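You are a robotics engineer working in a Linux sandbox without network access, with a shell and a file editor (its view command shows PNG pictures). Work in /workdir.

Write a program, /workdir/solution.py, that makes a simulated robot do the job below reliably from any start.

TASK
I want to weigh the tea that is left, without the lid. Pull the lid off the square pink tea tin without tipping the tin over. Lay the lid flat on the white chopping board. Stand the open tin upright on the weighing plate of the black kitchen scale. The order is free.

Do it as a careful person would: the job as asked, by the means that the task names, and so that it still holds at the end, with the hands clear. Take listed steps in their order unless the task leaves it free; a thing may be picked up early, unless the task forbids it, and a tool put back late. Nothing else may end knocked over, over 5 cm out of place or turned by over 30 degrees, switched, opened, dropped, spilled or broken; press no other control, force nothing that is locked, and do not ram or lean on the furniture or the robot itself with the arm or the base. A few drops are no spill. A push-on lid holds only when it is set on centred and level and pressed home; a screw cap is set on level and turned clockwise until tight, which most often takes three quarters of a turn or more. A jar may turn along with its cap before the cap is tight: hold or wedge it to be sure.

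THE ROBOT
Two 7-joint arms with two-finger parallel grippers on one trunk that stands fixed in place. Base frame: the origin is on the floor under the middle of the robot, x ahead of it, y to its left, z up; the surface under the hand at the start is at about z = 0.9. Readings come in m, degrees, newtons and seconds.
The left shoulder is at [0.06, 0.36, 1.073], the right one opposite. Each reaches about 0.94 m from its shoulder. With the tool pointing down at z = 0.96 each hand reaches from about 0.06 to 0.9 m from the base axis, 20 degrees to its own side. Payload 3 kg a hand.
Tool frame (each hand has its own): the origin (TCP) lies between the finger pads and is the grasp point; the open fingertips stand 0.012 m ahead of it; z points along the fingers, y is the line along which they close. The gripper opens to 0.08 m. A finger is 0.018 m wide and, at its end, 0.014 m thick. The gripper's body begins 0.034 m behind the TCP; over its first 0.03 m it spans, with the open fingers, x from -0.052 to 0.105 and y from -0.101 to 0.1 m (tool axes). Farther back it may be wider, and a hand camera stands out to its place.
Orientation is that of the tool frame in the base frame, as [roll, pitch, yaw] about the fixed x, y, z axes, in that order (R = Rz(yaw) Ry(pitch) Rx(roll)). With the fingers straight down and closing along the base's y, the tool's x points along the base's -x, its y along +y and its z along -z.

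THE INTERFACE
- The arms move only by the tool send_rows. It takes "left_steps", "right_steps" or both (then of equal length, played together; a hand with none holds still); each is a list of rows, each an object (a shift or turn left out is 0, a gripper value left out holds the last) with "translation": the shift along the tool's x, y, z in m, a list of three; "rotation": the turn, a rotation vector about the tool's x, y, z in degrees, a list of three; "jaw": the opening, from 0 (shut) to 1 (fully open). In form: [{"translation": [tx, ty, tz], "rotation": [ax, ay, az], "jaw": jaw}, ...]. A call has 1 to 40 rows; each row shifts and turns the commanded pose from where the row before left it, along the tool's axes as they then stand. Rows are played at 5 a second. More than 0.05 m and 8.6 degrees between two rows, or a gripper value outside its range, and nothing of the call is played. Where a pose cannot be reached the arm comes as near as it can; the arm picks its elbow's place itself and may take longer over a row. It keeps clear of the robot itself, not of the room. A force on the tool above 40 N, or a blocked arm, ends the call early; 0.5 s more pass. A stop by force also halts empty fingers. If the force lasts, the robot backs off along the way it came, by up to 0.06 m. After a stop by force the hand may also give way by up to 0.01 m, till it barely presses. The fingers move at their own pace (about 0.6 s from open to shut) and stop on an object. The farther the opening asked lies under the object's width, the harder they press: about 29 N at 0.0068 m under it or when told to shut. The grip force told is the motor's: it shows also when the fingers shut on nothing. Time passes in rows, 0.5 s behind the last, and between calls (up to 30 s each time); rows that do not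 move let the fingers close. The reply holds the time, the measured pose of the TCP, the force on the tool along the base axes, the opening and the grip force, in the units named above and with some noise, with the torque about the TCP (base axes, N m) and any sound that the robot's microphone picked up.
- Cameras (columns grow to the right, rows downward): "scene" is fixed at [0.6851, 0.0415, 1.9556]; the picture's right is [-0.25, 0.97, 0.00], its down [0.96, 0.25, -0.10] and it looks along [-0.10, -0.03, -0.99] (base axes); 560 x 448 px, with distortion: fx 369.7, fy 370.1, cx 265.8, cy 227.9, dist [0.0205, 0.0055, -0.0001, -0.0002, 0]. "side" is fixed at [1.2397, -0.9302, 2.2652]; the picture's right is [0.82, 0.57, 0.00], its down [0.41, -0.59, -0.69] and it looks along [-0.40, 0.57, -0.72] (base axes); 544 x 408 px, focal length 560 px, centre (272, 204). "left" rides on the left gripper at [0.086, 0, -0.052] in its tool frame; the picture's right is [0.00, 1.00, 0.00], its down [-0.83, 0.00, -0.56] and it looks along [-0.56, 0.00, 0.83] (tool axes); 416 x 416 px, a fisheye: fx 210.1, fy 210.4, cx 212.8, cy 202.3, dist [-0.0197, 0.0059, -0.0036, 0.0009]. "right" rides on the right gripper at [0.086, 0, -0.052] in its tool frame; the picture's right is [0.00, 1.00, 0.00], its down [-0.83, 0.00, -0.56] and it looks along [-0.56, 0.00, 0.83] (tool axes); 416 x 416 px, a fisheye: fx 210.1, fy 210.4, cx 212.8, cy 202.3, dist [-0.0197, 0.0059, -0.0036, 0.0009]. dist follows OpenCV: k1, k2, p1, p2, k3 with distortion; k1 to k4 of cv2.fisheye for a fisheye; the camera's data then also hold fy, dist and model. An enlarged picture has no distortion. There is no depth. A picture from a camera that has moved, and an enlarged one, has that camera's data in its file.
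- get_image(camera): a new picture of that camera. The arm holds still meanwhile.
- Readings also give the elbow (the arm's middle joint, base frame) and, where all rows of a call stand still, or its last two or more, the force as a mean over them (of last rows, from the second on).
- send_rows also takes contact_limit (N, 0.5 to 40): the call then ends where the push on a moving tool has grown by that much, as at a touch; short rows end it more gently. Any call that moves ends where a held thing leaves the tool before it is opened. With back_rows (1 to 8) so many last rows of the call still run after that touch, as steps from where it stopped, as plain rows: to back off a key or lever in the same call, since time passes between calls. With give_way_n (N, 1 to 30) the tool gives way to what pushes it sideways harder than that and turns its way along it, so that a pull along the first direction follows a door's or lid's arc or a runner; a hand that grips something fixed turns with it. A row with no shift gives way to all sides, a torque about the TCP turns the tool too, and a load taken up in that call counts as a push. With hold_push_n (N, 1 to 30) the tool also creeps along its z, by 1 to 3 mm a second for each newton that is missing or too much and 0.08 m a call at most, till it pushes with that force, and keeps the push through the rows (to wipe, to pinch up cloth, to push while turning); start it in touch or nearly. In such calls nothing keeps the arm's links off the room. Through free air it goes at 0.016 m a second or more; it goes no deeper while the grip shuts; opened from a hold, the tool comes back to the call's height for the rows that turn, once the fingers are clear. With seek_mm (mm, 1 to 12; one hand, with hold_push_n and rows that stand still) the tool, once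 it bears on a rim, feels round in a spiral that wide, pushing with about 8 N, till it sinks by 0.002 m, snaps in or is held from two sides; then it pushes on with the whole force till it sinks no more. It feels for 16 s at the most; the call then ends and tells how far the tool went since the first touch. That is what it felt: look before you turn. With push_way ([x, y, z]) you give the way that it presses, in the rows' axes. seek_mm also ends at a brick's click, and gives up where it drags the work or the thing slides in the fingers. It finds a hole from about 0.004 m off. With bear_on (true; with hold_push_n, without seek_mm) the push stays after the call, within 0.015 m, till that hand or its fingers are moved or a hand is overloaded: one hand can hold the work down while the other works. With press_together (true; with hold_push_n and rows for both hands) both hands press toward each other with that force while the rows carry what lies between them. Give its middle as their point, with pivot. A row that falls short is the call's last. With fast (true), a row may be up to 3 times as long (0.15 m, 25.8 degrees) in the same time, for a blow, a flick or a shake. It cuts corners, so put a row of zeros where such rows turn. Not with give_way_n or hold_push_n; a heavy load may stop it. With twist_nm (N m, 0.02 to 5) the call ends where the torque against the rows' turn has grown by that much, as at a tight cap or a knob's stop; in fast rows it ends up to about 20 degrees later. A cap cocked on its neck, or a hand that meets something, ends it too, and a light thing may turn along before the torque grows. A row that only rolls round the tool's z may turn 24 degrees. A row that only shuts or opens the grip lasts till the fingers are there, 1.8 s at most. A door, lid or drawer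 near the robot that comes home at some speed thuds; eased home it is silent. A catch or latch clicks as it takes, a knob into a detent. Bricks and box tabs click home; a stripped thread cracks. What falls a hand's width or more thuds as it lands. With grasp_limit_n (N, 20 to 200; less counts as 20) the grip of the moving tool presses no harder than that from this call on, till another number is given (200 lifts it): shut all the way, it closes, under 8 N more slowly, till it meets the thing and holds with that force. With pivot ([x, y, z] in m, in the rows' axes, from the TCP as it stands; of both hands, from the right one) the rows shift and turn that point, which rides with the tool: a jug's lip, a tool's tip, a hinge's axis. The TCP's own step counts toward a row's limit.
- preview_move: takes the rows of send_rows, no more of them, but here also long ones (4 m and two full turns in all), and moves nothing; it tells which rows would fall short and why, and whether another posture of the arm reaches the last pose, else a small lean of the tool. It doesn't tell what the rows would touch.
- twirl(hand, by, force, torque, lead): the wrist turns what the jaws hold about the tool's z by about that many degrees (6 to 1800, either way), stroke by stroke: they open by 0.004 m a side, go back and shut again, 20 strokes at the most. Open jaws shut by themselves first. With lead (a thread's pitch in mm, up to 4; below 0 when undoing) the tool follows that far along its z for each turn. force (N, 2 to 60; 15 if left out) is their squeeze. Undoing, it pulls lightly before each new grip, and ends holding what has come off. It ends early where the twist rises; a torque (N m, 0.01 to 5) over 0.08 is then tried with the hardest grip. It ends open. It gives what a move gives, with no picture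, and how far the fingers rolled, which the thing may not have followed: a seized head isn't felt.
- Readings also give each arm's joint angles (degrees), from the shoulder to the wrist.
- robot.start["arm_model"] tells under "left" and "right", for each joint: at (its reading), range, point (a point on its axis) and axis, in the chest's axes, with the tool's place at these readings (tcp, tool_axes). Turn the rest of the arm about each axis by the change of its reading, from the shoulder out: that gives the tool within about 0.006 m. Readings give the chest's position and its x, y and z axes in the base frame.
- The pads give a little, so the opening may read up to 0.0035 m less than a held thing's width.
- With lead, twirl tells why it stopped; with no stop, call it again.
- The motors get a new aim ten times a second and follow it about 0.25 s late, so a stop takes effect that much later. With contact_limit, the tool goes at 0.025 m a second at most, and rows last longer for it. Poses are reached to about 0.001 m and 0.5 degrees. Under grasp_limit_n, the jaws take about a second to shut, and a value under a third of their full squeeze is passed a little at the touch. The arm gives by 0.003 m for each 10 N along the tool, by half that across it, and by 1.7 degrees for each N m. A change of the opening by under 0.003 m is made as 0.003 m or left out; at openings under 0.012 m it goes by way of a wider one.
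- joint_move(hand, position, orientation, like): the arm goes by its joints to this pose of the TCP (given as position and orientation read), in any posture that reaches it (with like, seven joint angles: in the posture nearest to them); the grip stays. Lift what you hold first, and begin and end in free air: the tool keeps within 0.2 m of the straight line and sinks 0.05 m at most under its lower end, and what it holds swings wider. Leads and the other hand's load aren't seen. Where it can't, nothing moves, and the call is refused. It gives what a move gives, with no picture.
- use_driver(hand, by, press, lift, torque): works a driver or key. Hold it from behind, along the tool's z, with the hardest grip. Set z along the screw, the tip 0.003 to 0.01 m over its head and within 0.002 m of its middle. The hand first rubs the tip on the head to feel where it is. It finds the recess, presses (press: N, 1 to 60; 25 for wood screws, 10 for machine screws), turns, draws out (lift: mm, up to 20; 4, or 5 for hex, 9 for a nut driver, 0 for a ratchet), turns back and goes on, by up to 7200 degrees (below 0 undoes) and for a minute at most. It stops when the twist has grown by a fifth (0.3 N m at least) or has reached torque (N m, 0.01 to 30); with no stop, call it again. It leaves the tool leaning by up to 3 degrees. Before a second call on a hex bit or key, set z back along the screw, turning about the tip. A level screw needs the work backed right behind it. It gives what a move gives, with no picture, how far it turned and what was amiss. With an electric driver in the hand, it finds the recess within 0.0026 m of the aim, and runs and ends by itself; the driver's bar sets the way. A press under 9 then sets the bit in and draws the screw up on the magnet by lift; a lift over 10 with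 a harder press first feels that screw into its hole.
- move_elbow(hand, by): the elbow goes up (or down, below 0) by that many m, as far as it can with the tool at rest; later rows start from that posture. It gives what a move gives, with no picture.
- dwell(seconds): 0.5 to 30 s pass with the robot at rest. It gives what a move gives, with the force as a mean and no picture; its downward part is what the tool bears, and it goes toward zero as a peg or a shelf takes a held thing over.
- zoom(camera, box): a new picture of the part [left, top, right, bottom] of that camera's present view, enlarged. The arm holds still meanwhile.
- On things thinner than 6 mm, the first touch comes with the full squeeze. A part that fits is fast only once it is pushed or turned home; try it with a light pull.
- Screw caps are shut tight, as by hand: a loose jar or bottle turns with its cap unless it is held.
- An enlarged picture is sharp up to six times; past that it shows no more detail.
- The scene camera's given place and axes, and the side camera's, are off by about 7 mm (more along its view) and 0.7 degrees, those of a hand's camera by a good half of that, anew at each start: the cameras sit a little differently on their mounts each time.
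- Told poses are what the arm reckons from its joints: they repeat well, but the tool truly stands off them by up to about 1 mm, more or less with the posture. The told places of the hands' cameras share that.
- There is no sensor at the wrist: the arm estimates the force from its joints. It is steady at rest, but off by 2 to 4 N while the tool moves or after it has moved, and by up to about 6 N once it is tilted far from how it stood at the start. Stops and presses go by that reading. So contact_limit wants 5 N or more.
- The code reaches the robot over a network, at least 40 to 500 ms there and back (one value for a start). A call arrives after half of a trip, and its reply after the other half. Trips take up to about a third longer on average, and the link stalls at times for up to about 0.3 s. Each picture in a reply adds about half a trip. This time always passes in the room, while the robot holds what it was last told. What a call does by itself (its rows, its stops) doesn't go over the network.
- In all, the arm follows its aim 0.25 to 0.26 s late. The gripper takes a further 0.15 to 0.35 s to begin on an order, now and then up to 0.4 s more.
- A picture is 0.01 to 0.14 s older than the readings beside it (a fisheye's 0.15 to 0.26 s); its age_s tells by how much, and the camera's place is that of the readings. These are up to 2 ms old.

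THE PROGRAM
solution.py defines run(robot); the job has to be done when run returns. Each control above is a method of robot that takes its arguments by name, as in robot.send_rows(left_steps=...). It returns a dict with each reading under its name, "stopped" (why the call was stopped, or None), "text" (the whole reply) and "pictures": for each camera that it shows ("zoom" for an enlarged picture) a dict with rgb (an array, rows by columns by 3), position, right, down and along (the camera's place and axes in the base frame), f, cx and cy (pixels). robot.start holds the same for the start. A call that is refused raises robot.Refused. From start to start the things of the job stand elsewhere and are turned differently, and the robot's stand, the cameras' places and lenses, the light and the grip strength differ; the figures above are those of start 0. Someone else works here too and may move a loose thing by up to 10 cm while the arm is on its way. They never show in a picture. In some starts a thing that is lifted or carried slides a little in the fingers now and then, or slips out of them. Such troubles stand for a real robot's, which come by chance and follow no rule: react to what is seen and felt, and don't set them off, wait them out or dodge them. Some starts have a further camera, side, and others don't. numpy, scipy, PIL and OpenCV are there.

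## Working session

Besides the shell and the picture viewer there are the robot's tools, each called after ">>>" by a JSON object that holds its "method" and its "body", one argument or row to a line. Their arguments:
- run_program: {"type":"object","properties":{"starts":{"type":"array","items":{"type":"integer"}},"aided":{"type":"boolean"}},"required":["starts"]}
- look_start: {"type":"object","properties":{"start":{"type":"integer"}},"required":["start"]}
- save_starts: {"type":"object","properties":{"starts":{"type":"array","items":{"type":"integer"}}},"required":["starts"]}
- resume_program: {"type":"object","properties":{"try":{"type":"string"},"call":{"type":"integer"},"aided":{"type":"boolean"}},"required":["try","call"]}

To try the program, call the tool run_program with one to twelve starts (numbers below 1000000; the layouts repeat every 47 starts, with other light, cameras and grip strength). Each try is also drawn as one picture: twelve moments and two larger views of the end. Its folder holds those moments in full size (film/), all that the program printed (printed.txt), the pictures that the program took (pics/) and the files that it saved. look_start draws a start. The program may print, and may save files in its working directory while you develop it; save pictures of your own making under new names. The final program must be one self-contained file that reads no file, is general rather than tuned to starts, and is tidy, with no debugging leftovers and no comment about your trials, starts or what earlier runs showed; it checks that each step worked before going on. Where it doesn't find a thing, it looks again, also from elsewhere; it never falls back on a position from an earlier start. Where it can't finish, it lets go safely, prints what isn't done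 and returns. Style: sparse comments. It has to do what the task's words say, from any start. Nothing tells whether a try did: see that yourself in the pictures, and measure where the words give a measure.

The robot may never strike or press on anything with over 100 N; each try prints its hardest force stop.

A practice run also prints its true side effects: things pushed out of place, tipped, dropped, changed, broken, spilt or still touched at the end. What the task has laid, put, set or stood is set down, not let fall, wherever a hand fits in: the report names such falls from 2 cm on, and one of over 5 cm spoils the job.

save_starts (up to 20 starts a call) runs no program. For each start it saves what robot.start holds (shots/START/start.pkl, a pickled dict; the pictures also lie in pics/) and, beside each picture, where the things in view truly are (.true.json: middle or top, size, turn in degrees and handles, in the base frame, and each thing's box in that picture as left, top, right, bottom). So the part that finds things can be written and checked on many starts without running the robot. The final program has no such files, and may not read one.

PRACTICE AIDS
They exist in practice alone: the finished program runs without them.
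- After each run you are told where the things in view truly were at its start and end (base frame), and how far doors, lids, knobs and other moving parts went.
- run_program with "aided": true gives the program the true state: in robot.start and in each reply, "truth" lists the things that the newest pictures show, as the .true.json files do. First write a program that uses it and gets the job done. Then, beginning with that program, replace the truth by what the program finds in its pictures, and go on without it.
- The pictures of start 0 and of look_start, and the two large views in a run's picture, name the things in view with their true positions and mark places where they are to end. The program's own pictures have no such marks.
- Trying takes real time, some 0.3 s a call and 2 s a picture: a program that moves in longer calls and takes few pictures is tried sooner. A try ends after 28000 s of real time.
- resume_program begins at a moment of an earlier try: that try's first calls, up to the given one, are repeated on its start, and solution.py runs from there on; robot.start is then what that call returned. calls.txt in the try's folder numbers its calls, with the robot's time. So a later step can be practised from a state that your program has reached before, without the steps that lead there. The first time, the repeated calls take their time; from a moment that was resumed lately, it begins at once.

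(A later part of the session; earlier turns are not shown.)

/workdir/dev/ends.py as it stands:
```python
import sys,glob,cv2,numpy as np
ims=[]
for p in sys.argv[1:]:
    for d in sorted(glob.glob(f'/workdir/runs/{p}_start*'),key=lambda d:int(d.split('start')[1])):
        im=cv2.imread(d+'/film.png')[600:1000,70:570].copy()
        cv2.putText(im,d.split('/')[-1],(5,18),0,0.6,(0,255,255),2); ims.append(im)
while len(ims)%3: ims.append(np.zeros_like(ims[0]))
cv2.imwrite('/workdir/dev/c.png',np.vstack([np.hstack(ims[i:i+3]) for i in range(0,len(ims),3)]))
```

View /workdir/dev/c.png

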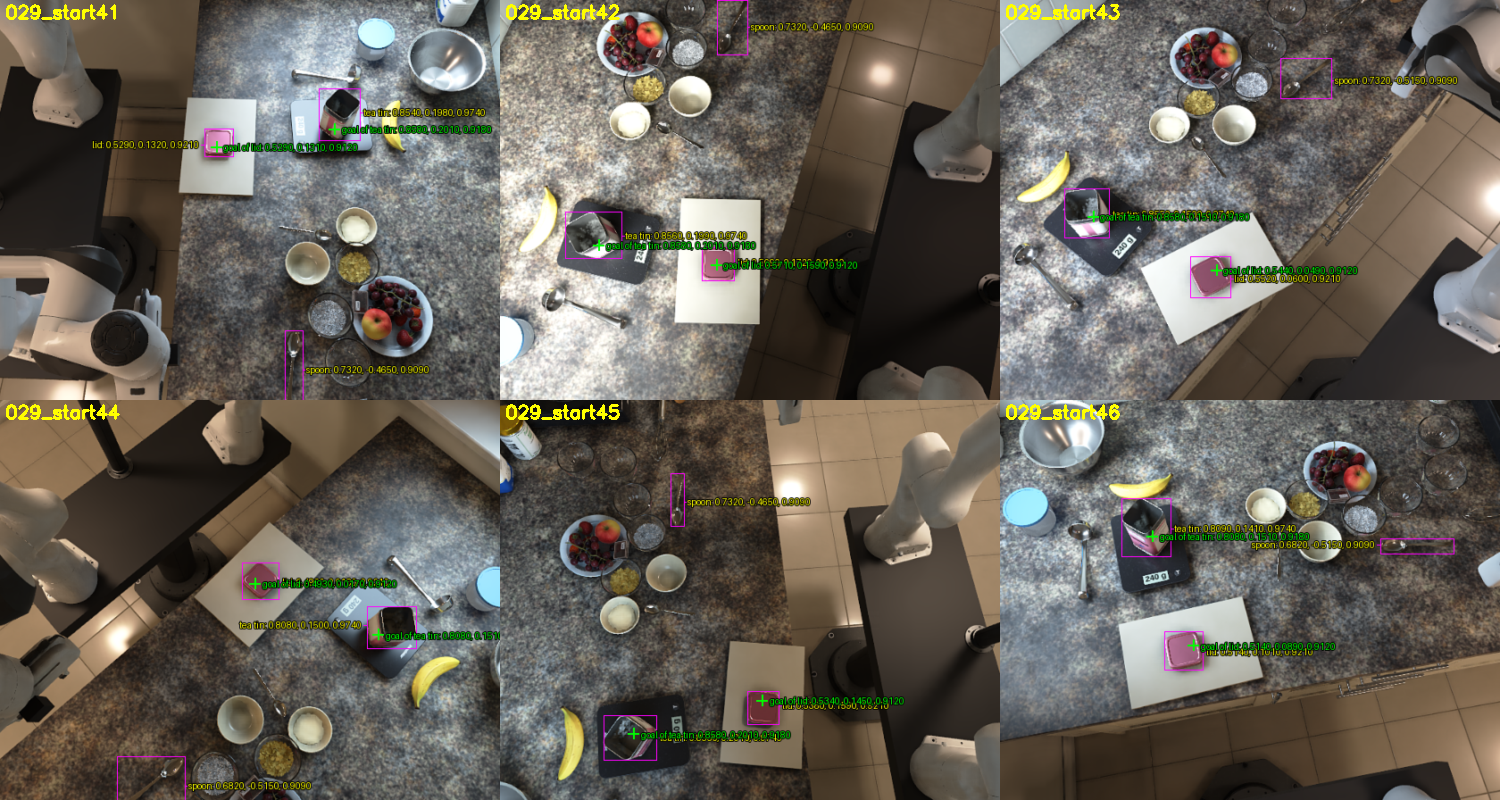

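>>> {"method": "run_program", "body": {
  "starts": [218,173,224,225,226,227,228,269]
}}

```text
start 218: the program ran to its end; ended at 297 s after 166 calls; force stops 0; side effects: none; picture: runs/030_start218/film.png
truly, at the start (base frame, m): tea tin middle [0.615, 0.086, 0.956], turned -35.0 degrees; lid middle [0.615, 0.086, 1.007], turned -35.0 degrees; chopping board top [0.326, 0.462, 0.912], turned 42.0 degrees; kitchen scale pan top [0.464, 0.749, 0.918], turned -41.0 degrees; chopping board middle [0.326, 0.462, 0.906], turned 42.0 degrees; kitchen scale tare button middle [0.438, 0.634, 0.919], slid to -0.0 (shut 0.0, open 0.002); kitchen scale middle [0.453, 0.735, 0.909], turned -41.0 degrees; teaspoon middle [0.624, 0.462, 0.907], turned 35.0 degrees; spoon middle [0.846, 0.189, 0.909], turned 130.0 degrees
truly, at the end (base frame, m): tea tin middle [0.463, 0.746, 0.974], turned 6.0 degrees; lid middle [0.338, 0.45, 0.921], turned -49.0 degrees; chopping board top [0.326, 0.462, 0.912], turned 42.0 degrees; kitchen scale pan top [0.464, 0.749, 0.918], turned -41.0 degrees; ladle middle [0.329, 0.845, 0.93], turned 43.0 degrees; food tub lid middle [0.35, 1.022, 0.97], turned -45.0 degrees; kitchen scale middle [0.453, 0.735, 0.909], turned -41.0 degrees; kitchen scale tare button middle [0.438, 0.634, 0.919], slid to -0.0 (shut 0.0, open 0.002); food tub middle [0.35, 1.022, 0.935], turned -45.0 degrees
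truly, parts that move: kitchen scale tare button slides from 0 (shut) to 2 (open) mm: -0 at the start, -0 to -0 on the way, -0 at the end; top counter drawer slides from 0 (shut) to 475 (open) mm: 0 at the start, 0 to 0 on the way, 0 at the end; second counter drawer slides from 0 (shut) to 475 (open) mm: 0 at the start, 0 to 0 on the way, 0 at the end
Done: the open tin stands on the scale and the lid lies on the board.

start 173: the program ran to its end; ended at 302 s after 192 calls; force stops 0; side effects: none; picture: runs/030_start173/film.png
truly, at the start (base frame, m): tea tin middle [0.727, 0.017, 0.956], turned 94.0 degrees; lid middle [0.727, 0.017, 1.007], turned 94.0 degrees; chopping board top [0.559, 0.186, 0.912], turned -2.0 degrees; kitchen scale pan top [0.858, 0.201, 0.918], turned -86.0 degrees; deep china bowl middle [0.768, -0.212, 0.926], turned -90.0 degrees; teaspoon middle [0.768, -0.115, 0.907], turned -10.0 degrees; glass sugar bowl middle [0.82, -0.339, 0.926], turned -90.0 degrees; smoked glass bowl middle [0.889, -0.209, 0.926], turned -90.0 degrees; spoon middle [0.732, -0.465, 0.909], turned 85.0 degrees; saffron box lid middle [0.897, -0.299, 0.93], turned -92.0 degrees; saffron box middle [0.896, -0.298, 0.925], turned -92.0 degrees; chopping board middle [0.559, 0.186, 0.906], turned -2.0 degrees; cream china bowl middle [0.895, -0.107, 0.919], turned -90.0 degrees; grape middle [0.928, -0.262, 0.927], turned -90.0 degrees; grape middle [0.935, -0.284, 0.933], turned -90.0 degrees; grape middle [0.946, -0.251, 0.929], turned -90.0 degrees
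truly, at the end (base frame, m): tea tin middle [0.854, 0.201, 0.974], turned 48.0 degrees; lid middle [0.558, 0.184, 0.921], turned -3.0 degrees; chopping board top [0.559, 0.186, 0.912], turned -2.0 degrees; kitchen scale pan top [0.858, 0.201, 0.918], turned -86.0 degrees; spoon middle [0.732, -0.465, 0.909], turned 85.0 degrees
truly, parts that move: kitchen scale tare button slides from 0 (shut) to 2 (open) mm: -0 at the start, -0 to -0 on the way, -0 at the end
Done: the open tin stands on the scale and the lid lies on the board.

start 224: the program ran to its end; ended at 225 s after 144 calls; force stops 0; side effects: none; picture: runs/030_start224/film.png
truly, at the start (base frame, m): tea tin middle [0.542, -0.331, 0.956], turned -104.0 degrees; lid middle [0.542, -0.331, 1.007], turned -104.0 degrees; chopping board top [0.572, 0.283, 0.912], turned -93.0 degrees; kitchen scale pan top [0.908, 0.201, 0.918], turned -86.0 degrees; chopping board middle [0.572, 0.283, 0.906], turned -93.0 degrees; spoon middle [0.782, -0.465, 0.909], turned 85.0 degrees; kitchen scale tare button middle [0.808, 0.139, 0.919], slid to -0.0 (shut 0.0, open 0.002); deep china bowl middle [0.818, -0.212, 0.926], turned -90.0 degrees; glass sugar bowl middle [0.87, -0.338, 0.926], turned -90.0 degrees; fluted glass bowl middle [0.909, -0.443, 0.928], turned -90.0 degrees
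truly, at the end (base frame, m): tea tin middle [0.905, 0.199, 0.974], turned -39.0 degrees; lid middle [0.574, 0.282, 0.921], turned -92.0 degrees; chopping board top [0.572, 0.283, 0.912], turned -93.0 degrees; kitchen scale pan top [0.908, 0.201, 0.918], turned -86.0 degrees; chopping board middle [0.572, 0.283, 0.906], turned -93.0 degrees
truly, parts that move: kitchen scale tare button slides from 0 (shut) to 2 (open) mm: -0 at the start, -0 to -0 on the way, -0 at the end; top counter drawer slides from 0 (shut) to 475 (open) mm: 0 at the start, 0 to 0 on the way, 0 at the end; second counter drawer slides from 0 (shut) to 475 (open) mm: 0 at the start, 0 to 0 on the way, 0 at the end; baking cupboard door turns from 0 (shut) to 108 (open) degrees: 0 at the start, 0 to 0 on the way, 0 at the end
Done: the open tin stands on the scale and the lid lies on the board.

start 225: the program ran to its end; ended at 320 s after 186 calls; force stops 0; side effects: none; picture: runs/030_start225/film.png
truly, at the start (base frame, m): tea tin middle [0.654, -0.26, 0.956], turned 6.0 degrees; lid middle [0.654, -0.26, 1.007], turned 6.0 degrees; chopping board top [0.609, 0.167, 0.912], turned 90.0 degrees; kitchen scale pan top [0.858, 0.201, 0.918], turned -86.0 degrees; chopping board middle [0.609, 0.167, 0.906], turned 90.0 degrees; kitchen scale tare button middle [0.758, 0.139, 0.919], slid to -0.0 (shut 0.0, open 0.002); deep china bowl middle [0.768, -0.212, 0.926], turned -90.0 degrees; spoon middle [0.732, -0.465, 0.909], turned 85.0 degrees
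truly, at the end (base frame, m): tea tin middle [0.854, 0.195, 0.974], turned 48.0 degrees; lid middle [0.591, 0.168, 0.921], turned 0.0 degrees; chopping board top [0.609, 0.167, 0.912], turned 90.0 degrees; kitchen scale pan top [0.858, 0.201, 0.918], turned -86.0 degrees; spoon middle [0.732, -0.465, 0.909], turned 85.0 degrees
truly, parts that move: kitchen scale tare button slides from 0 (shut) to 2 (open) mm: -0 at the start, -0 to -0 on the way, -0 at the end; top counter drawer slides from 0 (shut) to 475 (open) mm: 0 at the start, 0 to 0 on the way, 0 at the end
Done: the open tin stands on the scale and the lid lies on the board.

start 226: the program ran to its end; ended at 231 s after 130 calls; force stops 0; side effects: none; picture: runs/030_start226/film.png
truly, at the start (base frame, m): tea tin middle [0.492, -0.209, 0.956], turned -130.0 degrees; lid middle [0.492, -0.209, 1.007], turned -130.0 degrees; chopping board top [0.545, 0.235, 0.912], turned -74.0 degrees; kitchen scale pan top [0.858, 0.151, 0.918], turned -86.0 degrees; chopping board middle [0.545, 0.235, 0.906], turned -74.0 degrees; deep china bowl middle [0.768, -0.262, 0.926], turned -90.0 degrees; kitchen scale tare button middle [0.758, 0.089, 0.919], slid to -0.0 (shut 0.0, open 0.002); teaspoon middle [0.768, -0.165, 0.907], turned -10.0 degrees; spoon middle [0.732, -0.515, 0.909], turned 85.0 degrees; glass sugar bowl middle [0.82, -0.389, 0.926], turned -90.0 degrees
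truly, at the end (base frame, m): tea tin middle [0.852, 0.147, 0.974], turned -130.0 degrees; lid middle [0.522, 0.237, 0.921], turned -162.0 degrees; chopping board top [0.545, 0.235, 0.912], turned -74.0 degrees; kitchen scale pan top [0.858, 0.151, 0.918], turned -86.0 degrees; spoon middle [0.732, -0.515, 0.909], turned 85.0 degrees
truly, parts that move: kitchen scale tare button slides from 0 (shut) to 2 (open) mm: -0 at the start, -0 to -0 on the way, -0 at the end; top counter drawer slides from 0 (shut) to 475 (open) mm: 0 at the start, 0 to 0 on the way, 0 at the end; second counter drawer slides from 0 (shut) to 475 (open) mm: 0 at the start, 0 to 0 on the way, 0 at the end; baking cupboard door turns from 0 (shut) to 108 (open) degrees: 0 at the start, 0 to 0 on the way, 0 at the end
Done: the open tin stands on the scale and the lid lies on the board.

start 227: the program ran to its end; ended at 277 s after 160 calls; force stops 0; side effects: none; picture: runs/030_start227/film.png
truly, at the start (base frame, m): tea tin middle [0.519, -0.131, 0.956], turned 155.0 degrees; lid middle [0.519, -0.131, 1.007], turned 155.0 degrees; chopping board top [0.546, 0.363, 0.912], turned -78.0 degrees; kitchen scale pan top [0.858, 0.251, 0.918], turned -86.0 degrees; chopping board middle [0.546, 0.363, 0.906], turned -78.0 degrees; deep china bowl middle [0.768, -0.162, 0.926], turned -90.0 degrees; kitchen scale tare button middle [0.758, 0.189, 0.919], slid to -0.0 (shut 0.0, open 0.002); teaspoon middle [0.768, -0.065, 0.907], turned -10.0 degrees; glass sugar bowl middle [0.82, -0.289, 0.926], turned -90.0 degrees; smoked glass bowl middle [0.889, -0.159, 0.926], turned -90.0 degrees; saffron box lid middle [0.897, -0.249, 0.93], turned -92.0 degrees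; saffron box middle [0.896, -0.248, 0.925], turned -92.0 degrees; kitchen scale middle [0.84, 0.25, 0.909], turned -86.0 degrees; spoon middle [0.732, -0.415, 0.909], turned 85.0 degrees; cream china bowl middle [0.895, -0.057, 0.919], turned -90.0 degrees; grape middle [0.928, -0.212, 0.927], turned -90.0 degrees
truly, at the end (base frame, m): tea tin middle [0.855, 0.25, 0.974], turned -126.0 degrees; lid middle [0.546, 0.36, 0.921], turned -168.0 degrees; chopping board top [0.546, 0.363, 0.912], turned -78.0 degrees; kitchen scale pan top [0.858, 0.251, 0.918], turned -86.0 degrees; chopping board middle [0.546, 0.363, 0.906], turned -78.0 degrees; spoon middle [0.732, -0.415, 0.909], turned 85.0 degrees
truly, parts that move: kitchen scale tare button slides from 0 (shut) to 2 (open) mm: -0 at the start, -0 to -0 on the way, -0 at the end
Done: the open tin stands on the scale and the lid lies on the board.

start 228: the program ran to its end; ended at 278 s after 152 calls; force stops 0; side effects: none; picture: runs/030_start228/film.png
truly, at the start (base frame, m): tea tin middle [0.476, -0.108, 0.956], turned 32.0 degrees; lid middle [0.476, -0.108, 1.007], turned 32.0 degrees; chopping board top [0.47, 0.23, 0.912], turned 88.0 degrees; kitchen scale pan top [0.808, 0.201, 0.918], turned -86.0 degrees; chopping board middle [0.47, 0.23, 0.906], turned 88.0 degrees; kitchen scale tare button middle [0.708, 0.139, 0.919], slid to -0.0 (shut 0.0, open 0.002); kitchen scale middle [0.79, 0.2, 0.909], turned -86.0 degrees; ladle middle [0.78, 0.365, 0.93], turned -2.0 degrees; deep china bowl middle [0.718, -0.212, 0.926], turned -90.0 degrees; teaspoon middle [0.718, -0.115, 0.907], turned -10.0 degrees
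truly, at the end (base frame, m): tea tin middle [0.804, 0.196, 0.974], turned 51.0 degrees; lid middle [0.47, 0.23, 0.921], turned -2.0 degrees; chopping board top [0.47, 0.23, 0.912], turned 88.0 degrees; kitchen scale pan top [0.808, 0.201, 0.918], turned -86.0 degrees; spoon middle [0.682, -0.465, 0.909], turned 85.0 degrees
truly, parts that move: kitchen scale tare button slides from 0 (shut) to 2 (open) mm: -0 at the start, -0 to -0 on the way, -0 at the end
Done: the open tin stands on the scale and the lid lies on the board.

start 269: the program ran to its end; ended at 235 s after 136 calls; force stops 0; side effects: none; picture: runs/030_start269/film.png
truly, at the start (base frame, m): tea tin middle [0.486, -0.297, 0.956], turned -146.0 degrees; lid middle [0.486, -0.297, 1.007], turned -146.0 degrees; chopping board top [0.571, 0.109, 0.912], turned -86.0 degrees; kitchen scale pan top [0.858, 0.201, 0.918], turned -86.0 degrees; spoon middle [0.732, -0.465, 0.909], turned 85.0 degrees; kitchen scale tare button middle [0.758, 0.139, 0.919], slid to -0.0 (shut 0.0, open 0.002); chopping board middle [0.571, 0.109, 0.906], turned -86.0 degrees; glass sugar bowl middle [0.82, -0.338, 0.926], turned -90.0 degrees; kitchen scale middle [0.84, 0.2, 0.909], turned -86.0 degrees; deep china bowl middle [0.768, -0.212, 0.926], turned -90.0 degrees; fluted glass bowl middle [0.859, -0.443, 0.928], turned -90.0 degrees; ladle middle [0.83, 0.365, 0.93], turned -2.0 degrees; top counter drawer middle [0.682, -0.4, 0.771], slid to 0.0 (shut 0.0, open 0.475); saffron box lid middle [0.897, -0.299, 0.93], turned -92.0 degrees; saffron box middle [0.896, -0.298, 0.925], turned -92.0 degrees; apple middle [0.93, -0.352, 0.944], turned -90.0 degrees
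truly, at the end (base frame, m): tea tin middle [0.855, 0.202, 0.974], turned -128.0 degrees; lid middle [0.572, 0.123, 0.921], turned -177.0 degrees; chopping board top [0.571, 0.109, 0.912], turned -86.0 degrees; kitchen scale pan top [0.858, 0.201, 0.918], turned -86.0 degrees; spoon middle [0.732, -0.465, 0.909], turned 85.0 degrees
truly, parts that move: kitchen scale tare button slides from 0 (shut) to 2 (open) mm: -0 at the start, -0 to -0 on the way, -0 at the end; top counter drawer slides from 0 (shut) to 475 (open) mm: 0 at the start, 0 to 0 on the way, 0 at the end; second counter drawer slides from 0 (shut) to 475 (open) mm: 0 at the start, 0 to 0 on the way, 0 at the end
Done: the open tin stands on the scale and the lid lies on the board.
```

```bash
cd /workdir; python3 dev/ends.py 030; head -12 runs/030_start218/calls.txt | cut -c1-260; echo; grep -h -o -i -E "stopped[^;]*|left the tool[^;]*|thud[^;]*" runs/029_*/calls.txt runs/030_*/calls.txt | sed -E 's/[0-9.]+/N/g' | sort | uniq -c | sort -rn | head -20
```

```text
1 3.9 s send_rows
2 6.9 s send_rows
3 7.2 s get_image
4 9.7 s send_rows
5 10.0 s get_image
6 13.1 s send_rows
7 13.5 s get_image
8 14.1 s get_image
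9 17.1 s send_rows
10 21.3 s send_rows
11 21.6 s get_image
12 24.9 s send_rows
```

View /workdir/dev/c.png

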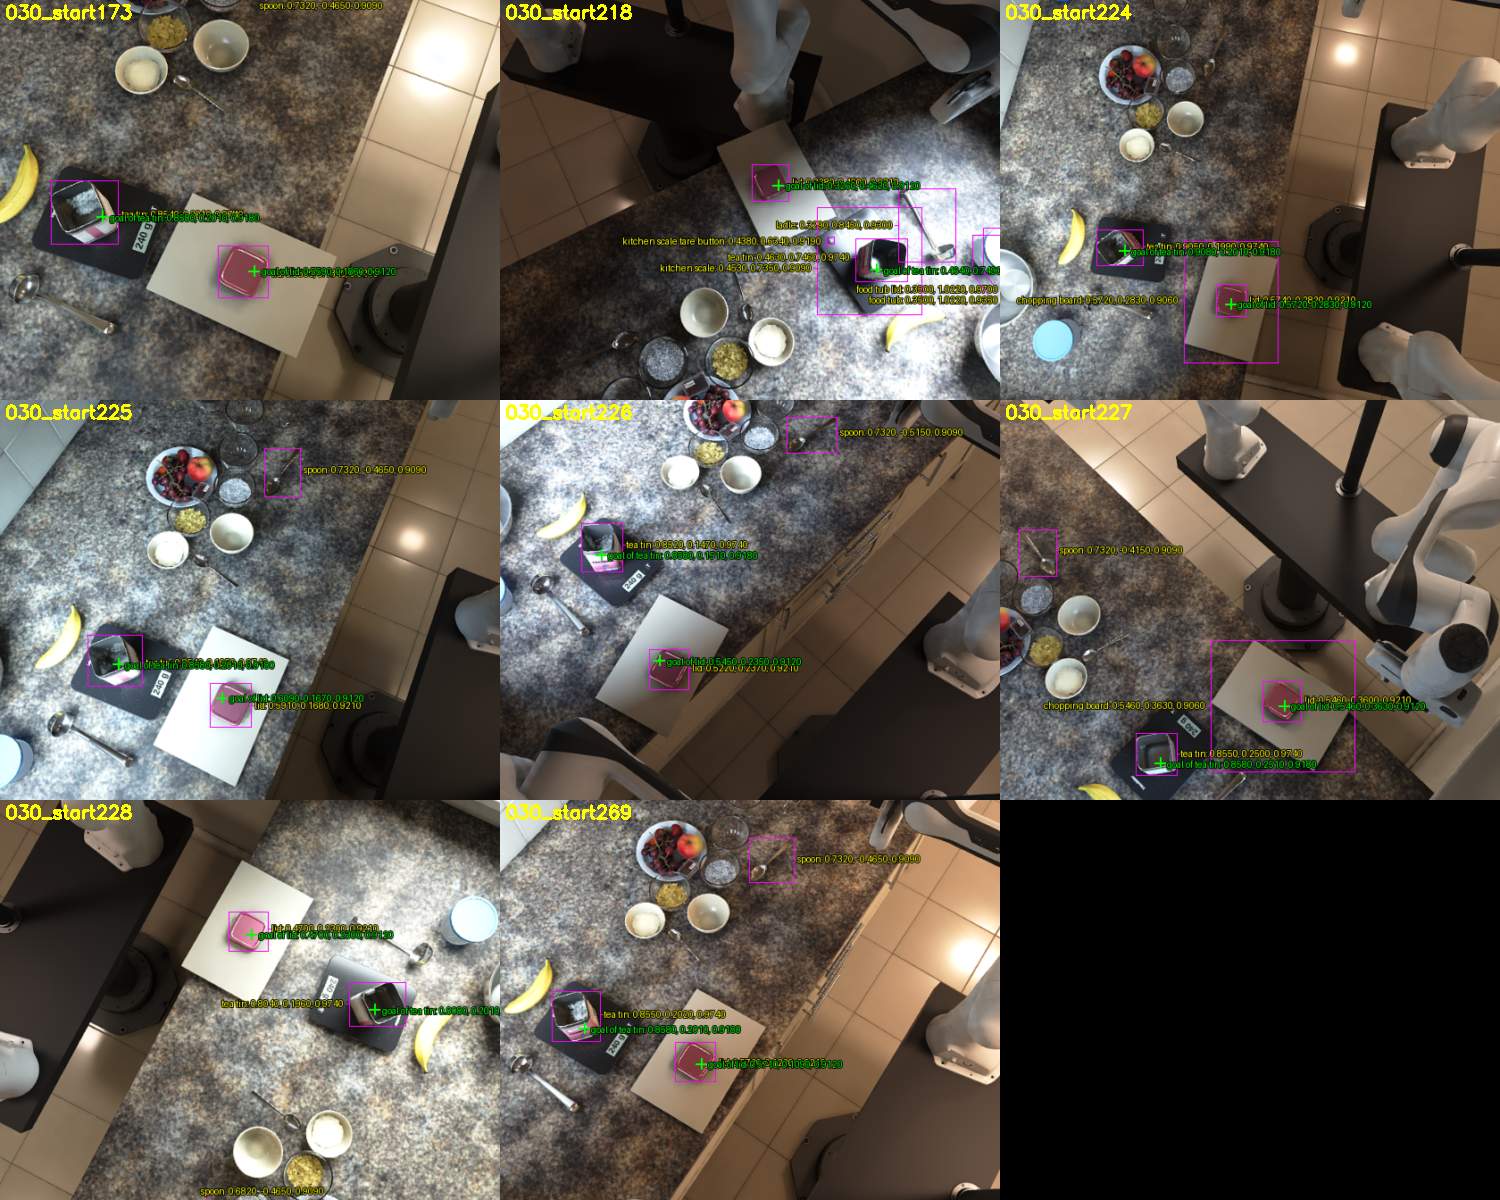

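>>> {"method": "run_program", "body": {
  "starts": [282,283,284,285,286,287,288,289,290,291,292,293]
}}

```text
start 282: the program ran to its end; ended at 222 s after 122 calls; force stops 0; side effects: none; picture: runs/031_start282/film.png
truly, at the start (base frame, m): tea tin middle [0.524, -0.225, 0.956], turned 109.0 degrees; lid middle [0.524, -0.225, 1.007], turned 109.0 degrees; chopping board top [0.584, 0.138, 0.912], turned -79.0 degrees; kitchen scale pan top [0.908, 0.201, 0.918], turned -86.0 degrees; chopping board middle [0.584, 0.138, 0.906], turned -79.0 degrees; deep china bowl middle [0.818, -0.212, 0.926], turned -90.0 degrees; kitchen scale tare button middle [0.808, 0.139, 0.919], slid to -0.0 (shut 0.0, open 0.002); spoon middle [0.782, -0.465, 0.909], turned 85.0 degrees; glass sugar bowl middle [0.87, -0.339, 0.926], turned -90.0 degrees; teaspoon middle [0.818, -0.115, 0.907], turned -10.0 degrees
truly, at the end (base frame, m): tea tin middle [0.902, 0.198, 0.974], turned 142.0 degrees; lid middle [0.582, 0.151, 0.921], turned 102.0 degrees; chopping board top [0.584, 0.138, 0.912], turned -79.0 degrees; kitchen scale pan top [0.908, 0.201, 0.918], turned -86.0 degrees
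truly, parts that move: kitchen scale tare button slides from 0 (shut) to 2 (open) mm: -0 at the start, -0 to -0 on the way, -0 at the end; top counter drawer slides from 0 (shut) to 475 (open) mm: 0 at the start, 0 to 0 on the way, 0 at the end; second counter drawer slides from 0 (shut) to 475 (open) mm: 0 at the start, 0 to 0 on the way, 0 at the end; baking cupboard door turns from 0 (shut) to 108 (open) degrees: 0 at the start, 0 to 0 on the way, 0 at the end
Done: the open tin stands on the scale and the lid lies on the board.

start 283: the program ran to its end; ended at 43 s after 27 calls; force stops 0; side effects: none; picture: runs/031_start283/film.png
truly, at the start (base frame, m): tea tin middle [0.601, -0.33, 0.956], turned 136.0 degrees; lid middle [0.601, -0.33, 1.007], turned 136.0 degrees; chopping board top [0.538, 0.115, 0.912], turned -96.0 degrees; kitchen scale pan top [0.858, 0.151, 0.918], turned -86.0 degrees; chopping board middle [0.538, 0.115, 0.906], turned -96.0 degrees; kitchen scale tare button middle [0.758, 0.089, 0.919], slid to -0.0 (shut 0.0, open 0.002); deep china bowl middle [0.768, -0.262, 0.926], turned -90.0 degrees; kitchen scale middle [0.84, 0.15, 0.909], turned -86.0 degrees; spoon middle [0.732, -0.515, 0.909], turned 85.0 degrees; teaspoon middle [0.768, -0.165, 0.907], turned -10.0 degrees
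truly, at the end (base frame, m): tea tin middle [0.601, -0.33, 0.956], turned 136.0 degrees; lid middle [0.601, -0.33, 1.007], turned 136.0 degrees; chopping board top [0.538, 0.115, 0.912], turned -96.0 degrees; kitchen scale pan top [0.858, 0.151, 0.918], turned -86.0 degrees; chopping board middle [0.538, 0.115, 0.906], turned -96.0 degrees
truly, parts that move: kitchen scale tare button slides from 0 (shut) to 2 (open) mm: -0 at the start, -0 to -0 on the way, -0 at the end
Not done: pulling the lid off, and so laying it on the board and weighing the tin; the scale was not found.

start 284: the program ran to its end; ended at 251 s after 137 calls; force stops 0; side effects: none; picture: runs/031_start284/film.png
truly, at the start (base frame, m): tea tin middle [0.489, -0.397, 0.956], turned -89.0 degrees; lid middle [0.489, -0.397, 1.007], turned -89.0 degrees; chopping board top [0.481, 0.091, 0.912], turned 101.0 degrees; kitchen scale pan top [0.808, 0.201, 0.918], turned -86.0 degrees; chopping board middle [0.481, 0.091, 0.906], turned 101.0 degrees; kitchen scale tare button middle [0.708, 0.139, 0.919], slid to -0.0 (shut 0.0, open 0.002); spoon middle [0.682, -0.465, 0.909], turned 85.0 degrees; teaspoon middle [0.718, -0.115, 0.907], turned -10.0 degrees; deep china bowl middle [0.718, -0.212, 0.926], turned -90.0 degrees
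truly, at the end (base frame, m): tea tin middle [0.804, 0.202, 0.974], turned -38.0 degrees; lid middle [0.481, 0.105, 0.921], turned -78.0 degrees; chopping board top [0.481, 0.091, 0.912], turned 101.0 degrees; kitchen scale pan top [0.808, 0.201, 0.918], turned -86.0 degrees; spoon middle [0.682, -0.465, 0.909], turned 85.0 degrees
truly, parts that move: kitchen scale tare button slides from 0 (shut) to 2 (open) mm: -0 at the start, -0 to -0 on the way, -0 at the end; top counter drawer slides from 0 (shut) to 475 (open) mm: 0 at the start, 0 to 0 on the way, 0 at the end; second counter drawer slides from 0 (shut) to 475 (open) mm: 0 at the start, 0 to 0 on the way, 0 at the end
Done: the open tin stands on the scale and the lid lies on the board.

start 285: the program ran to its end; ended at 205 s after 134 calls; force stops 0; side effects: none; picture: runs/031_start285/film.png
truly, at the start (base frame, m): tea tin middle [0.555, -0.27, 0.956], turned -103.0 degrees; lid middle [0.555, -0.27, 1.007], turned -103.0 degrees; chopping board top [0.542, 0.09, 0.912], turned -103.0 degrees; kitchen scale pan top [0.858, 0.201, 0.918], turned -86.0 degrees; chopping board middle [0.542, 0.09, 0.906], turned -103.0 degrees; kitchen scale tare button middle [0.758, 0.139, 0.919], slid to -0.0 (shut 0.0, open 0.002); kitchen scale middle [0.84, 0.2, 0.909], turned -86.0 degrees; deep china bowl middle [0.768, -0.212, 0.926], turned -90.0 degrees; spoon middle [0.732, -0.465, 0.909], turned 85.0 degrees; glass sugar bowl middle [0.82, -0.339, 0.926], turned -90.0 degrees; ladle middle [0.83, 0.365, 0.93], turned -2.0 degrees; fluted glass bowl middle [0.859, -0.444, 0.928], turned -90.0 degrees; teaspoon middle [0.768, -0.115, 0.907], turned -10.0 degrees;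 saffron box lid middle [0.897, -0.299, 0.93], turned -92.0 degrees; saffron box middle [0.896, -0.298, 0.925], turned -92.0 degrees
truly, at the end (base frame, m): tea tin middle [0.858, 0.2, 0.974], turned -40.0 degrees; lid middle [0.546, 0.103, 0.921], turned -104.0 degrees; chopping board top [0.542, 0.09, 0.912], turned -103.0 degrees; kitchen scale pan top [0.858, 0.201, 0.918], turned -86.0 degrees; spoon middle [0.732, -0.465, 0.909], turned 85.0 degrees
truly, parts that move: kitchen scale tare button slides from 0 (shut) to 2 (open) mm: -0 at the start, -0 to -0 on the way, -0 at the end; top counter drawer slides from 0 (shut) to 475 (open) mm: 0 at the start, 0 to 0 on the way, 0 at the end; second counter drawer slides from 0 (shut) to 475 (open) mm: 0 at the start, 0 to 0 on the way, 0 at the end
Done: the open tin stands on the scale and the lid lies on the board.

start 286: the program ran to its end; ended at 198 s after 125 calls; force stops 0; side effects: none; picture: runs/031_start286/film.png
truly, at the start (base frame, m): tea tin middle [0.564, -0.144, 0.956], turned -169.0 degrees; lid middle [0.564, -0.144, 1.007], turned -169.0 degrees; chopping board top [0.58, 0.07, 0.912], turned -90.0 degrees; kitchen scale pan top [0.858, 0.151, 0.918], turned -86.0 degrees; kitchen scale tare button middle [0.758, 0.089, 0.919], slid to -0.0 (shut 0.0, open 0.002); chopping board middle [0.58, 0.07, 0.906], turned -90.0 degrees; kitchen scale middle [0.84, 0.15, 0.909], turned -86.0 degrees; ladle middle [0.83, 0.315, 0.93], turned -2.0 degrees; deep china bowl middle [0.768, -0.262, 0.926], turned -90.0 degrees; teaspoon middle [0.768, -0.165, 0.907], turned -10.0 degrees; banana middle [1.012, 0.15, 0.919], turned -90.0 degrees; food tub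 lid middle [0.97, 0.425, 0.97], turned -90.0 degrees
truly, at the end (base frame, m): tea tin middle [0.857, 0.144, 0.974], turned -130.0 degrees; lid middle [0.58, 0.082, 0.921], turned -179.0 degrees; chopping board top [0.58, 0.07, 0.912], turned -90.0 degrees; kitchen scale pan top [0.858, 0.151, 0.918], turned -86.0 degrees; spoon middle [0.732, -0.515, 0.909], turned 85.0 degrees
truly, parts that move: kitchen scale tare button slides from 0 (shut) to 2 (open) mm: -0 at the start, -0 to -0 on the way, -0 at the end
Done: the open tin stands on the scale and the lid lies on the board.

start 287: the program ran to its end; ended at 203 s after 134 calls; force stops 0; side effects: none; picture: runs/031_start287/film.png
truly, at the start (base frame, m): tea tin middle [0.591, -0.179, 0.956], turned -144.0 degrees; lid middle [0.591, -0.179, 1.007], turned -144.0 degrees; chopping board top [0.515, 0.067, 0.912], turned 86.0 degrees; kitchen scale pan top [0.808, 0.251, 0.918], turned -86.0 degrees; chopping board middle [0.515, 0.067, 0.906], turned 86.0 degrees; kitchen scale tare button middle [0.708, 0.189, 0.919], slid to -0.0 (shut 0.0, open 0.002); deep china bowl middle [0.718, -0.162, 0.926], turned -90.0 degrees; kitchen scale middle [0.79, 0.25, 0.909], turned -86.0 degrees; spoon middle [0.682, -0.415, 0.909], turned 85.0 degrees; glass sugar bowl middle [0.77, -0.289, 0.926], turned -90.0 degrees; teaspoon middle [0.718, -0.065, 0.907], turned -10.0 degrees
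truly, at the end (base frame, m): tea tin middle [0.809, 0.251, 0.974], turned -128.0 degrees; lid middle [0.517, 0.083, 0.921], turned 177.0 degrees; chopping board top [0.515, 0.067, 0.912], turned 86.0 degrees; kitchen scale pan top [0.808, 0.251, 0.918], turned -86.0 degrees; spoon middle [0.682, -0.415, 0.909], turned 85.0 degrees
truly, parts that move: kitchen scale tare button slides from 0 (shut) to 2 (open) mm: -0 at the start, -0 to -0 on the way, -0 at the end; top counter drawer slides from 0 (shut) to 475 (open) mm: 0 at the start, 0 to 0 on the way, 0 at the end; second counter drawer slides from 0 (shut) to 475 (open) mm: 0 at the start, 0 to 0 on the way, 0 at the end
Done: the open tin stands on the scale and the lid lies on the board.

start 288: the program ran to its end; ended at 236 s after 144 calls; force stops 0; side effects: none; picture: runs/031_start288/film.png
truly, at the start (base frame, m): tea tin middle [0.522, -0.172, 0.956], turned 94.0 degrees; lid middle [0.522, -0.172, 1.007], turned 94.0 degrees; chopping board top [0.568, 0.334, 0.912], turned -102.0 degrees; kitchen scale pan top [0.858, 0.201, 0.918], turned -86.0 degrees; deep china bowl middle [0.768, -0.212, 0.926], turned -90.0 degrees; teaspoon middle [0.768, -0.115, 0.907], turned -10.0 degrees; chopping board middle [0.568, 0.334, 0.906], turned -102.0 degrees; glass sugar bowl middle [0.82, -0.339, 0.926], turned -90.0 degrees; spoon middle [0.732, -0.465, 0.909], turned 85.0 degrees; smoked glass bowl middle [0.889, -0.209, 0.926], turned -90.0 degrees; kitchen scale tare button middle [0.758, 0.139, 0.919], slid to -0.0 (shut 0.0, open 0.002); cream china bowl middle [0.895, -0.107, 0.919], turned -90.0 degrees; saffron box lid middle [0.897, -0.299, 0.93], turned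 -92.0 degrees; saffron box middle [0.896, -0.298, 0.925], turned -92.0 degrees
truly, at the end (base frame, m): tea tin middle [0.847, 0.198, 0.974], turned 140.0 degrees; lid middle [0.567, 0.334, 0.921], turned 79.0 degrees; chopping board top [0.568, 0.334, 0.912], turned -102.0 degrees; kitchen scale pan top [0.858, 0.201, 0.918], turned -86.0 degrees; chopping board middle [0.568, 0.334, 0.906], turned -102.0 degrees; spoon middle [0.732, -0.465, 0.909], turned 85.0 degrees
truly, parts that move: kitchen scale tare button slides from 0 (shut) to 2 (open) mm: -0 at the start, -0 to -0 on the way, -0 at the end
Done: the open tin stands on the scale and the lid lies on the board.

start 289: the program ran to its end; ended at 250 s after 142 calls; force stops 0; side effects: none; picture: runs/031_start289/film.png
truly, at the start (base frame, m): tea tin middle [0.614, -0.409, 0.956], turned -122.0 degrees; lid middle [0.614, -0.409, 1.007], turned -122.0 degrees; chopping board top [0.556, 0.117, 0.912], turned -89.0 degrees; kitchen scale pan top [0.858, 0.201, 0.918], turned -86.0 degrees; chopping board middle [0.556, 0.117, 0.906], turned -89.0 degrees; kitchen scale tare button middle [0.758, 0.139, 0.919], slid to -0.0 (shut 0.0, open 0.002); spoon middle [0.732, -0.465, 0.909], turned 85.0 degrees; teaspoon middle [0.768, -0.115, 0.907], turned -10.0 degrees; deep china bowl middle [0.768, -0.212, 0.926], turned -90.0 degrees
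truly, at the end (base frame, m): tea tin middle [0.855, 0.206, 0.974], turned -38.0 degrees; lid middle [0.557, 0.13, 0.921], turned -90.0 degrees; chopping board top [0.556, 0.117, 0.912], turned -89.0 degrees; kitchen scale pan top [0.858, 0.201, 0.918], turned -86.0 degrees; spoon middle [0.732, -0.465, 0.909], turned 85.0 degrees
truly, parts that move: kitchen scale tare button slides from 0 (shut) to 2 (open) mm: -0 at the start, -0 to -0 on the way, -0 at the end; top counter drawer slides from 0 (shut) to 475 (open) mm: 0 at the start, 0 to 0 on the way, 0 at the end; second counter drawer slides from 0 (shut) to 475 (open) mm: 0 at the start, 0 to 0 on the way, 0 at the end
Done: the open tin stands on the scale and the lid lies on the board.

start 290: the program ran to its end; ended at 193 s after 122 calls; force stops 0; side effects: none; picture: runs/031_start290/film.png
truly, at the start (base frame, m): tea tin middle [0.61, -0.373, 0.956], turned -152.0 degrees; lid middle [0.61, -0.373, 1.007], turned -152.0 degrees; chopping board top [0.609, 0.155, 0.912], turned -71.0 degrees; kitchen scale pan top [0.908, 0.151, 0.918], turned -86.0 degrees; spoon middle [0.782, -0.515, 0.909], turned 85.0 degrees; chopping board middle [0.609, 0.155, 0.906], turned -71.0 degrees; deep china bowl middle [0.818, -0.262, 0.926], turned -90.0 degrees; glass sugar bowl middle [0.87, -0.388, 0.926], turned -90.0 degrees
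truly, at the end (base frame, m): tea tin middle [0.893, 0.149, 0.974], turned -129.0 degrees; lid middle [0.606, 0.167, 0.921], turned -162.0 degrees; chopping board top [0.609, 0.155, 0.912], turned -71.0 degrees; kitchen scale pan top [0.908, 0.151, 0.918], turned -86.0 degrees
truly, parts that move: kitchen scale tare button slides from 0 (shut) to 2 (open) mm: -0 at the start, -0 to -0 on the way, -0 at the end; top counter drawer slides from 0 (shut) to 475 (open) mm: 0 at the start, 0 to 0 on the way, 0 at the end; second counter drawer slides from 0 (shut) to 475 (open) mm: 0 at the start, 0 to 0 on the way, 0 at the end; baking cupboard door turns from 0 (shut) to 108 (open) degrees: 0 at the start, 0 to 0 on the way, 0 at the end
Done: the open tin stands on the scale and the lid lies on the board.

start 291: the program ran to its end; ended at 225 s after 121 calls; force stops 0; side effects: none; picture: runs/031_start291/film.png
truly, at the start (base frame, m): tea tin middle [0.44, -0.16, 0.956], turned 154.0 degrees; lid middle [0.44, -0.16, 1.007], turned 154.0 degrees; chopping board top [0.53, 0.07, 0.912], turned -90.0 degrees; kitchen scale pan top [0.808, 0.151, 0.918], turned -86.0 degrees; deep china bowl middle [0.718, -0.262, 0.926], turned -90.0 degrees; spoon middle [0.682, -0.515, 0.909], turned 85.0 degrees; glass sugar bowl middle [0.77, -0.388, 0.926], turned -90.0 degrees; chopping board middle [0.53, 0.07, 0.906], turned -90.0 degrees; fluted glass bowl middle [0.809, -0.493, 0.928], turned -90.0 degrees; saffron box lid middle [0.847, -0.349, 0.93], turned -92.0 degrees; teaspoon middle [0.718, -0.165, 0.907], turned -10.0 degrees; saffron box middle [0.846, -0.348, 0.925], turned -92.0 degrees; kitchen scale tare button middle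 [0.708, 0.089, 0.919], slid to -0.0 (shut 0.0, open 0.002); smoked glass bowl middle [0.839, -0.258, 0.926], turned -90.0 degrees; apple middle [0.88, -0.402, 0.944], turned -90.0 degrees; grape middle [0.885, -0.334, 0.933], turned -90.0 degrees
truly, at the end (base frame, m): tea tin middle [0.807, 0.151, 0.974], turned -131.0 degrees; lid middle [0.531, 0.08, 0.921], turned 180.0 degrees; chopping board top [0.53, 0.07, 0.912], turned -90.0 degrees; kitchen scale pan top [0.808, 0.151, 0.918], turned -86.0 degrees; spoon middle [0.682, -0.515, 0.909], turned 85.0 degrees
truly, parts that move: kitchen scale tare button slides from 0 (shut) to 2 (open) mm: -0 at the start, -0 to -0 on the way, -0 at the end
Done: the open tin stands on the scale and the lid lies on the board.

start 292: the program ran to its end; ended at 205 s after 124 calls; force stops 0; side effects: none; picture: runs/031_start292/film.png
truly, at the start (base frame, m): tea tin middle [0.545, -0.406, 0.956], turned 47.0 degrees; lid middle [0.545, -0.406, 1.007], turned 47.0 degrees; chopping board top [0.58, 0.07, 0.912], turned -90.0 degrees; kitchen scale pan top [0.858, 0.151, 0.918], turned -86.0 degrees; chopping board middle [0.58, 0.07, 0.906], turned -90.0 degrees; kitchen scale tare button middle [0.758, 0.089, 0.919], slid to -0.0 (shut 0.0, open 0.002); teaspoon middle [0.768, -0.165, 0.907], turned -10.0 degrees
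truly, at the end (base frame, m): tea tin middle [0.851, 0.146, 0.974], turned 51.0 degrees; lid middle [0.579, 0.082, 0.921], turned 1.0 degrees; chopping board top [0.58, 0.07, 0.912], turned -90.0 degrees; kitchen scale pan top [0.858, 0.151, 0.918], turned -86.0 degrees; spoon middle [0.732, -0.515, 0.909], turned 85.0 degrees
truly, parts that move: kitchen scale tare button slides from 0 (shut) to 2 (open) mm: -0 at the start, -0 to -0 on the way, -0 at the end
Done: the open tin stands on the scale and the lid lies on the board.

start 293: the program ran to its end; ended at 334 s after 191 calls; force stops 0; side effects: none; picture: runs/031_start293/film.png
truly, at the start (base frame, m): tea tin middle [0.638, -0.41, 0.956], turned -157.0 degrees; lid middle [0.638, -0.41, 1.007], turned -157.0 degrees; chopping board top [0.628, 0.052, 0.912], turned -94.0 degrees; kitchen scale pan top [0.908, 0.151, 0.918], turned -86.0 degrees; chopping board middle [0.628, 0.052, 0.906], turned -94.0 degrees; kitchen scale tare button middle [0.808, 0.089, 0.919], slid to -0.0 (shut 0.0, open 0.002); kitchen scale middle [0.89, 0.15, 0.909], turned -86.0 degrees; ladle middle [0.88, 0.315, 0.93], turned -2.0 degrees; teaspoon middle [0.818, -0.165, 0.907], turned -10.0 degrees
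truly, at the end (base frame, m): tea tin middle [0.934, 0.14, 0.974], turned -128.0 degrees; lid middle [0.63, 0.052, 0.921], turned 177.0 degrees; chopping board top [0.628, 0.052, 0.912], turned -94.0 degrees; kitchen scale pan top [0.908, 0.151, 0.918], turned -86.0 degrees
truly, parts that move: kitchen scale tare button slides from 0 (shut) to 2 (open) mm: -0 at the start, -0 to -0 on the way, -0 at the end; top counter drawer slides from 0 (shut) to 475 (open) mm: 0 at the start, 0 to 0 on the way, 0 at the end; second counter drawer slides from 0 (shut) to 475 (open) mm: 0 at the start, 0 to 0 on the way, 0 at the end
Done: the open tin stands on the scale and the lid lies on the board.
```

```bash
cd /workdir; ls runs/031_start283/pics; ls dev; python3 - <<'E'
import glob,cv2,numpy as np
fs=sorted(glob.glob('runs/031_start283/pics/*.png'))
ims=[]
for f in fs[:12]:
    im=cv2.imread(f); im=cv2.resize(im,(416,416)) if im.shape[0]==im.shape[1] else cv2.copyMakeBorder(cv2.resize(im,(416,333)),0,83,0,0,0)
    cv2.putText(im,f.split('/')[-1],(4,16),0,0.5,(0,255,255),1); ims.append(im)
while len(ims)%4: ims.append(np.zeros_like(ims[0]))
cv2.imwrite('dev/c.png',np.vstack([np.hstack(ims[i:i+4]) for i in range(0,len(ims),4)]))
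E
```

```text
000_left.json
000_left.png
000_right.json
000_right.png
000_scene.json
000_scene.png
000_side.json
000_side.png
003_left.json
003_left.png
006_left.json
006_left.png
008_left.json
008_left.png
009_scene.json
009_scene.png
013_left.json
013_left.png
015_left.json
015_left.png
018_left.json
018_left.png
019_scene.json
019_scene.png
023_left.json
023_left.png
025_left.json
025_left.png
028_left.json
028_left.png
029_scene.json
029_scene.png
bias.py
c.png
collect.py
crop.py
ds.py
e1.py
e2.py
e3.py
e4.py
e5.py
e6.py
e7.py
ends.py
k2.py
k3.py
k4.py
kin.py
last.sh
lay.py
lib.py
lib2.py
m1.png
m2.png
main.py
main_013.py
main_019.py
main_022.py
meas.py
mont.py
mounts.pkl
moved.py
pics.py
pv.py
rep.py
showkeep.py
summ.py
t0.py
t1.py
t10.py
t11.py
t2.py
t3.py
t4.py
t5.py
t6.py
t7.py
t8.py
t9.py
u.py
v1.py
v2.py
v3.py
wrap.py
x1.py
x2.py
x3.py
x4.py
x5.py
```

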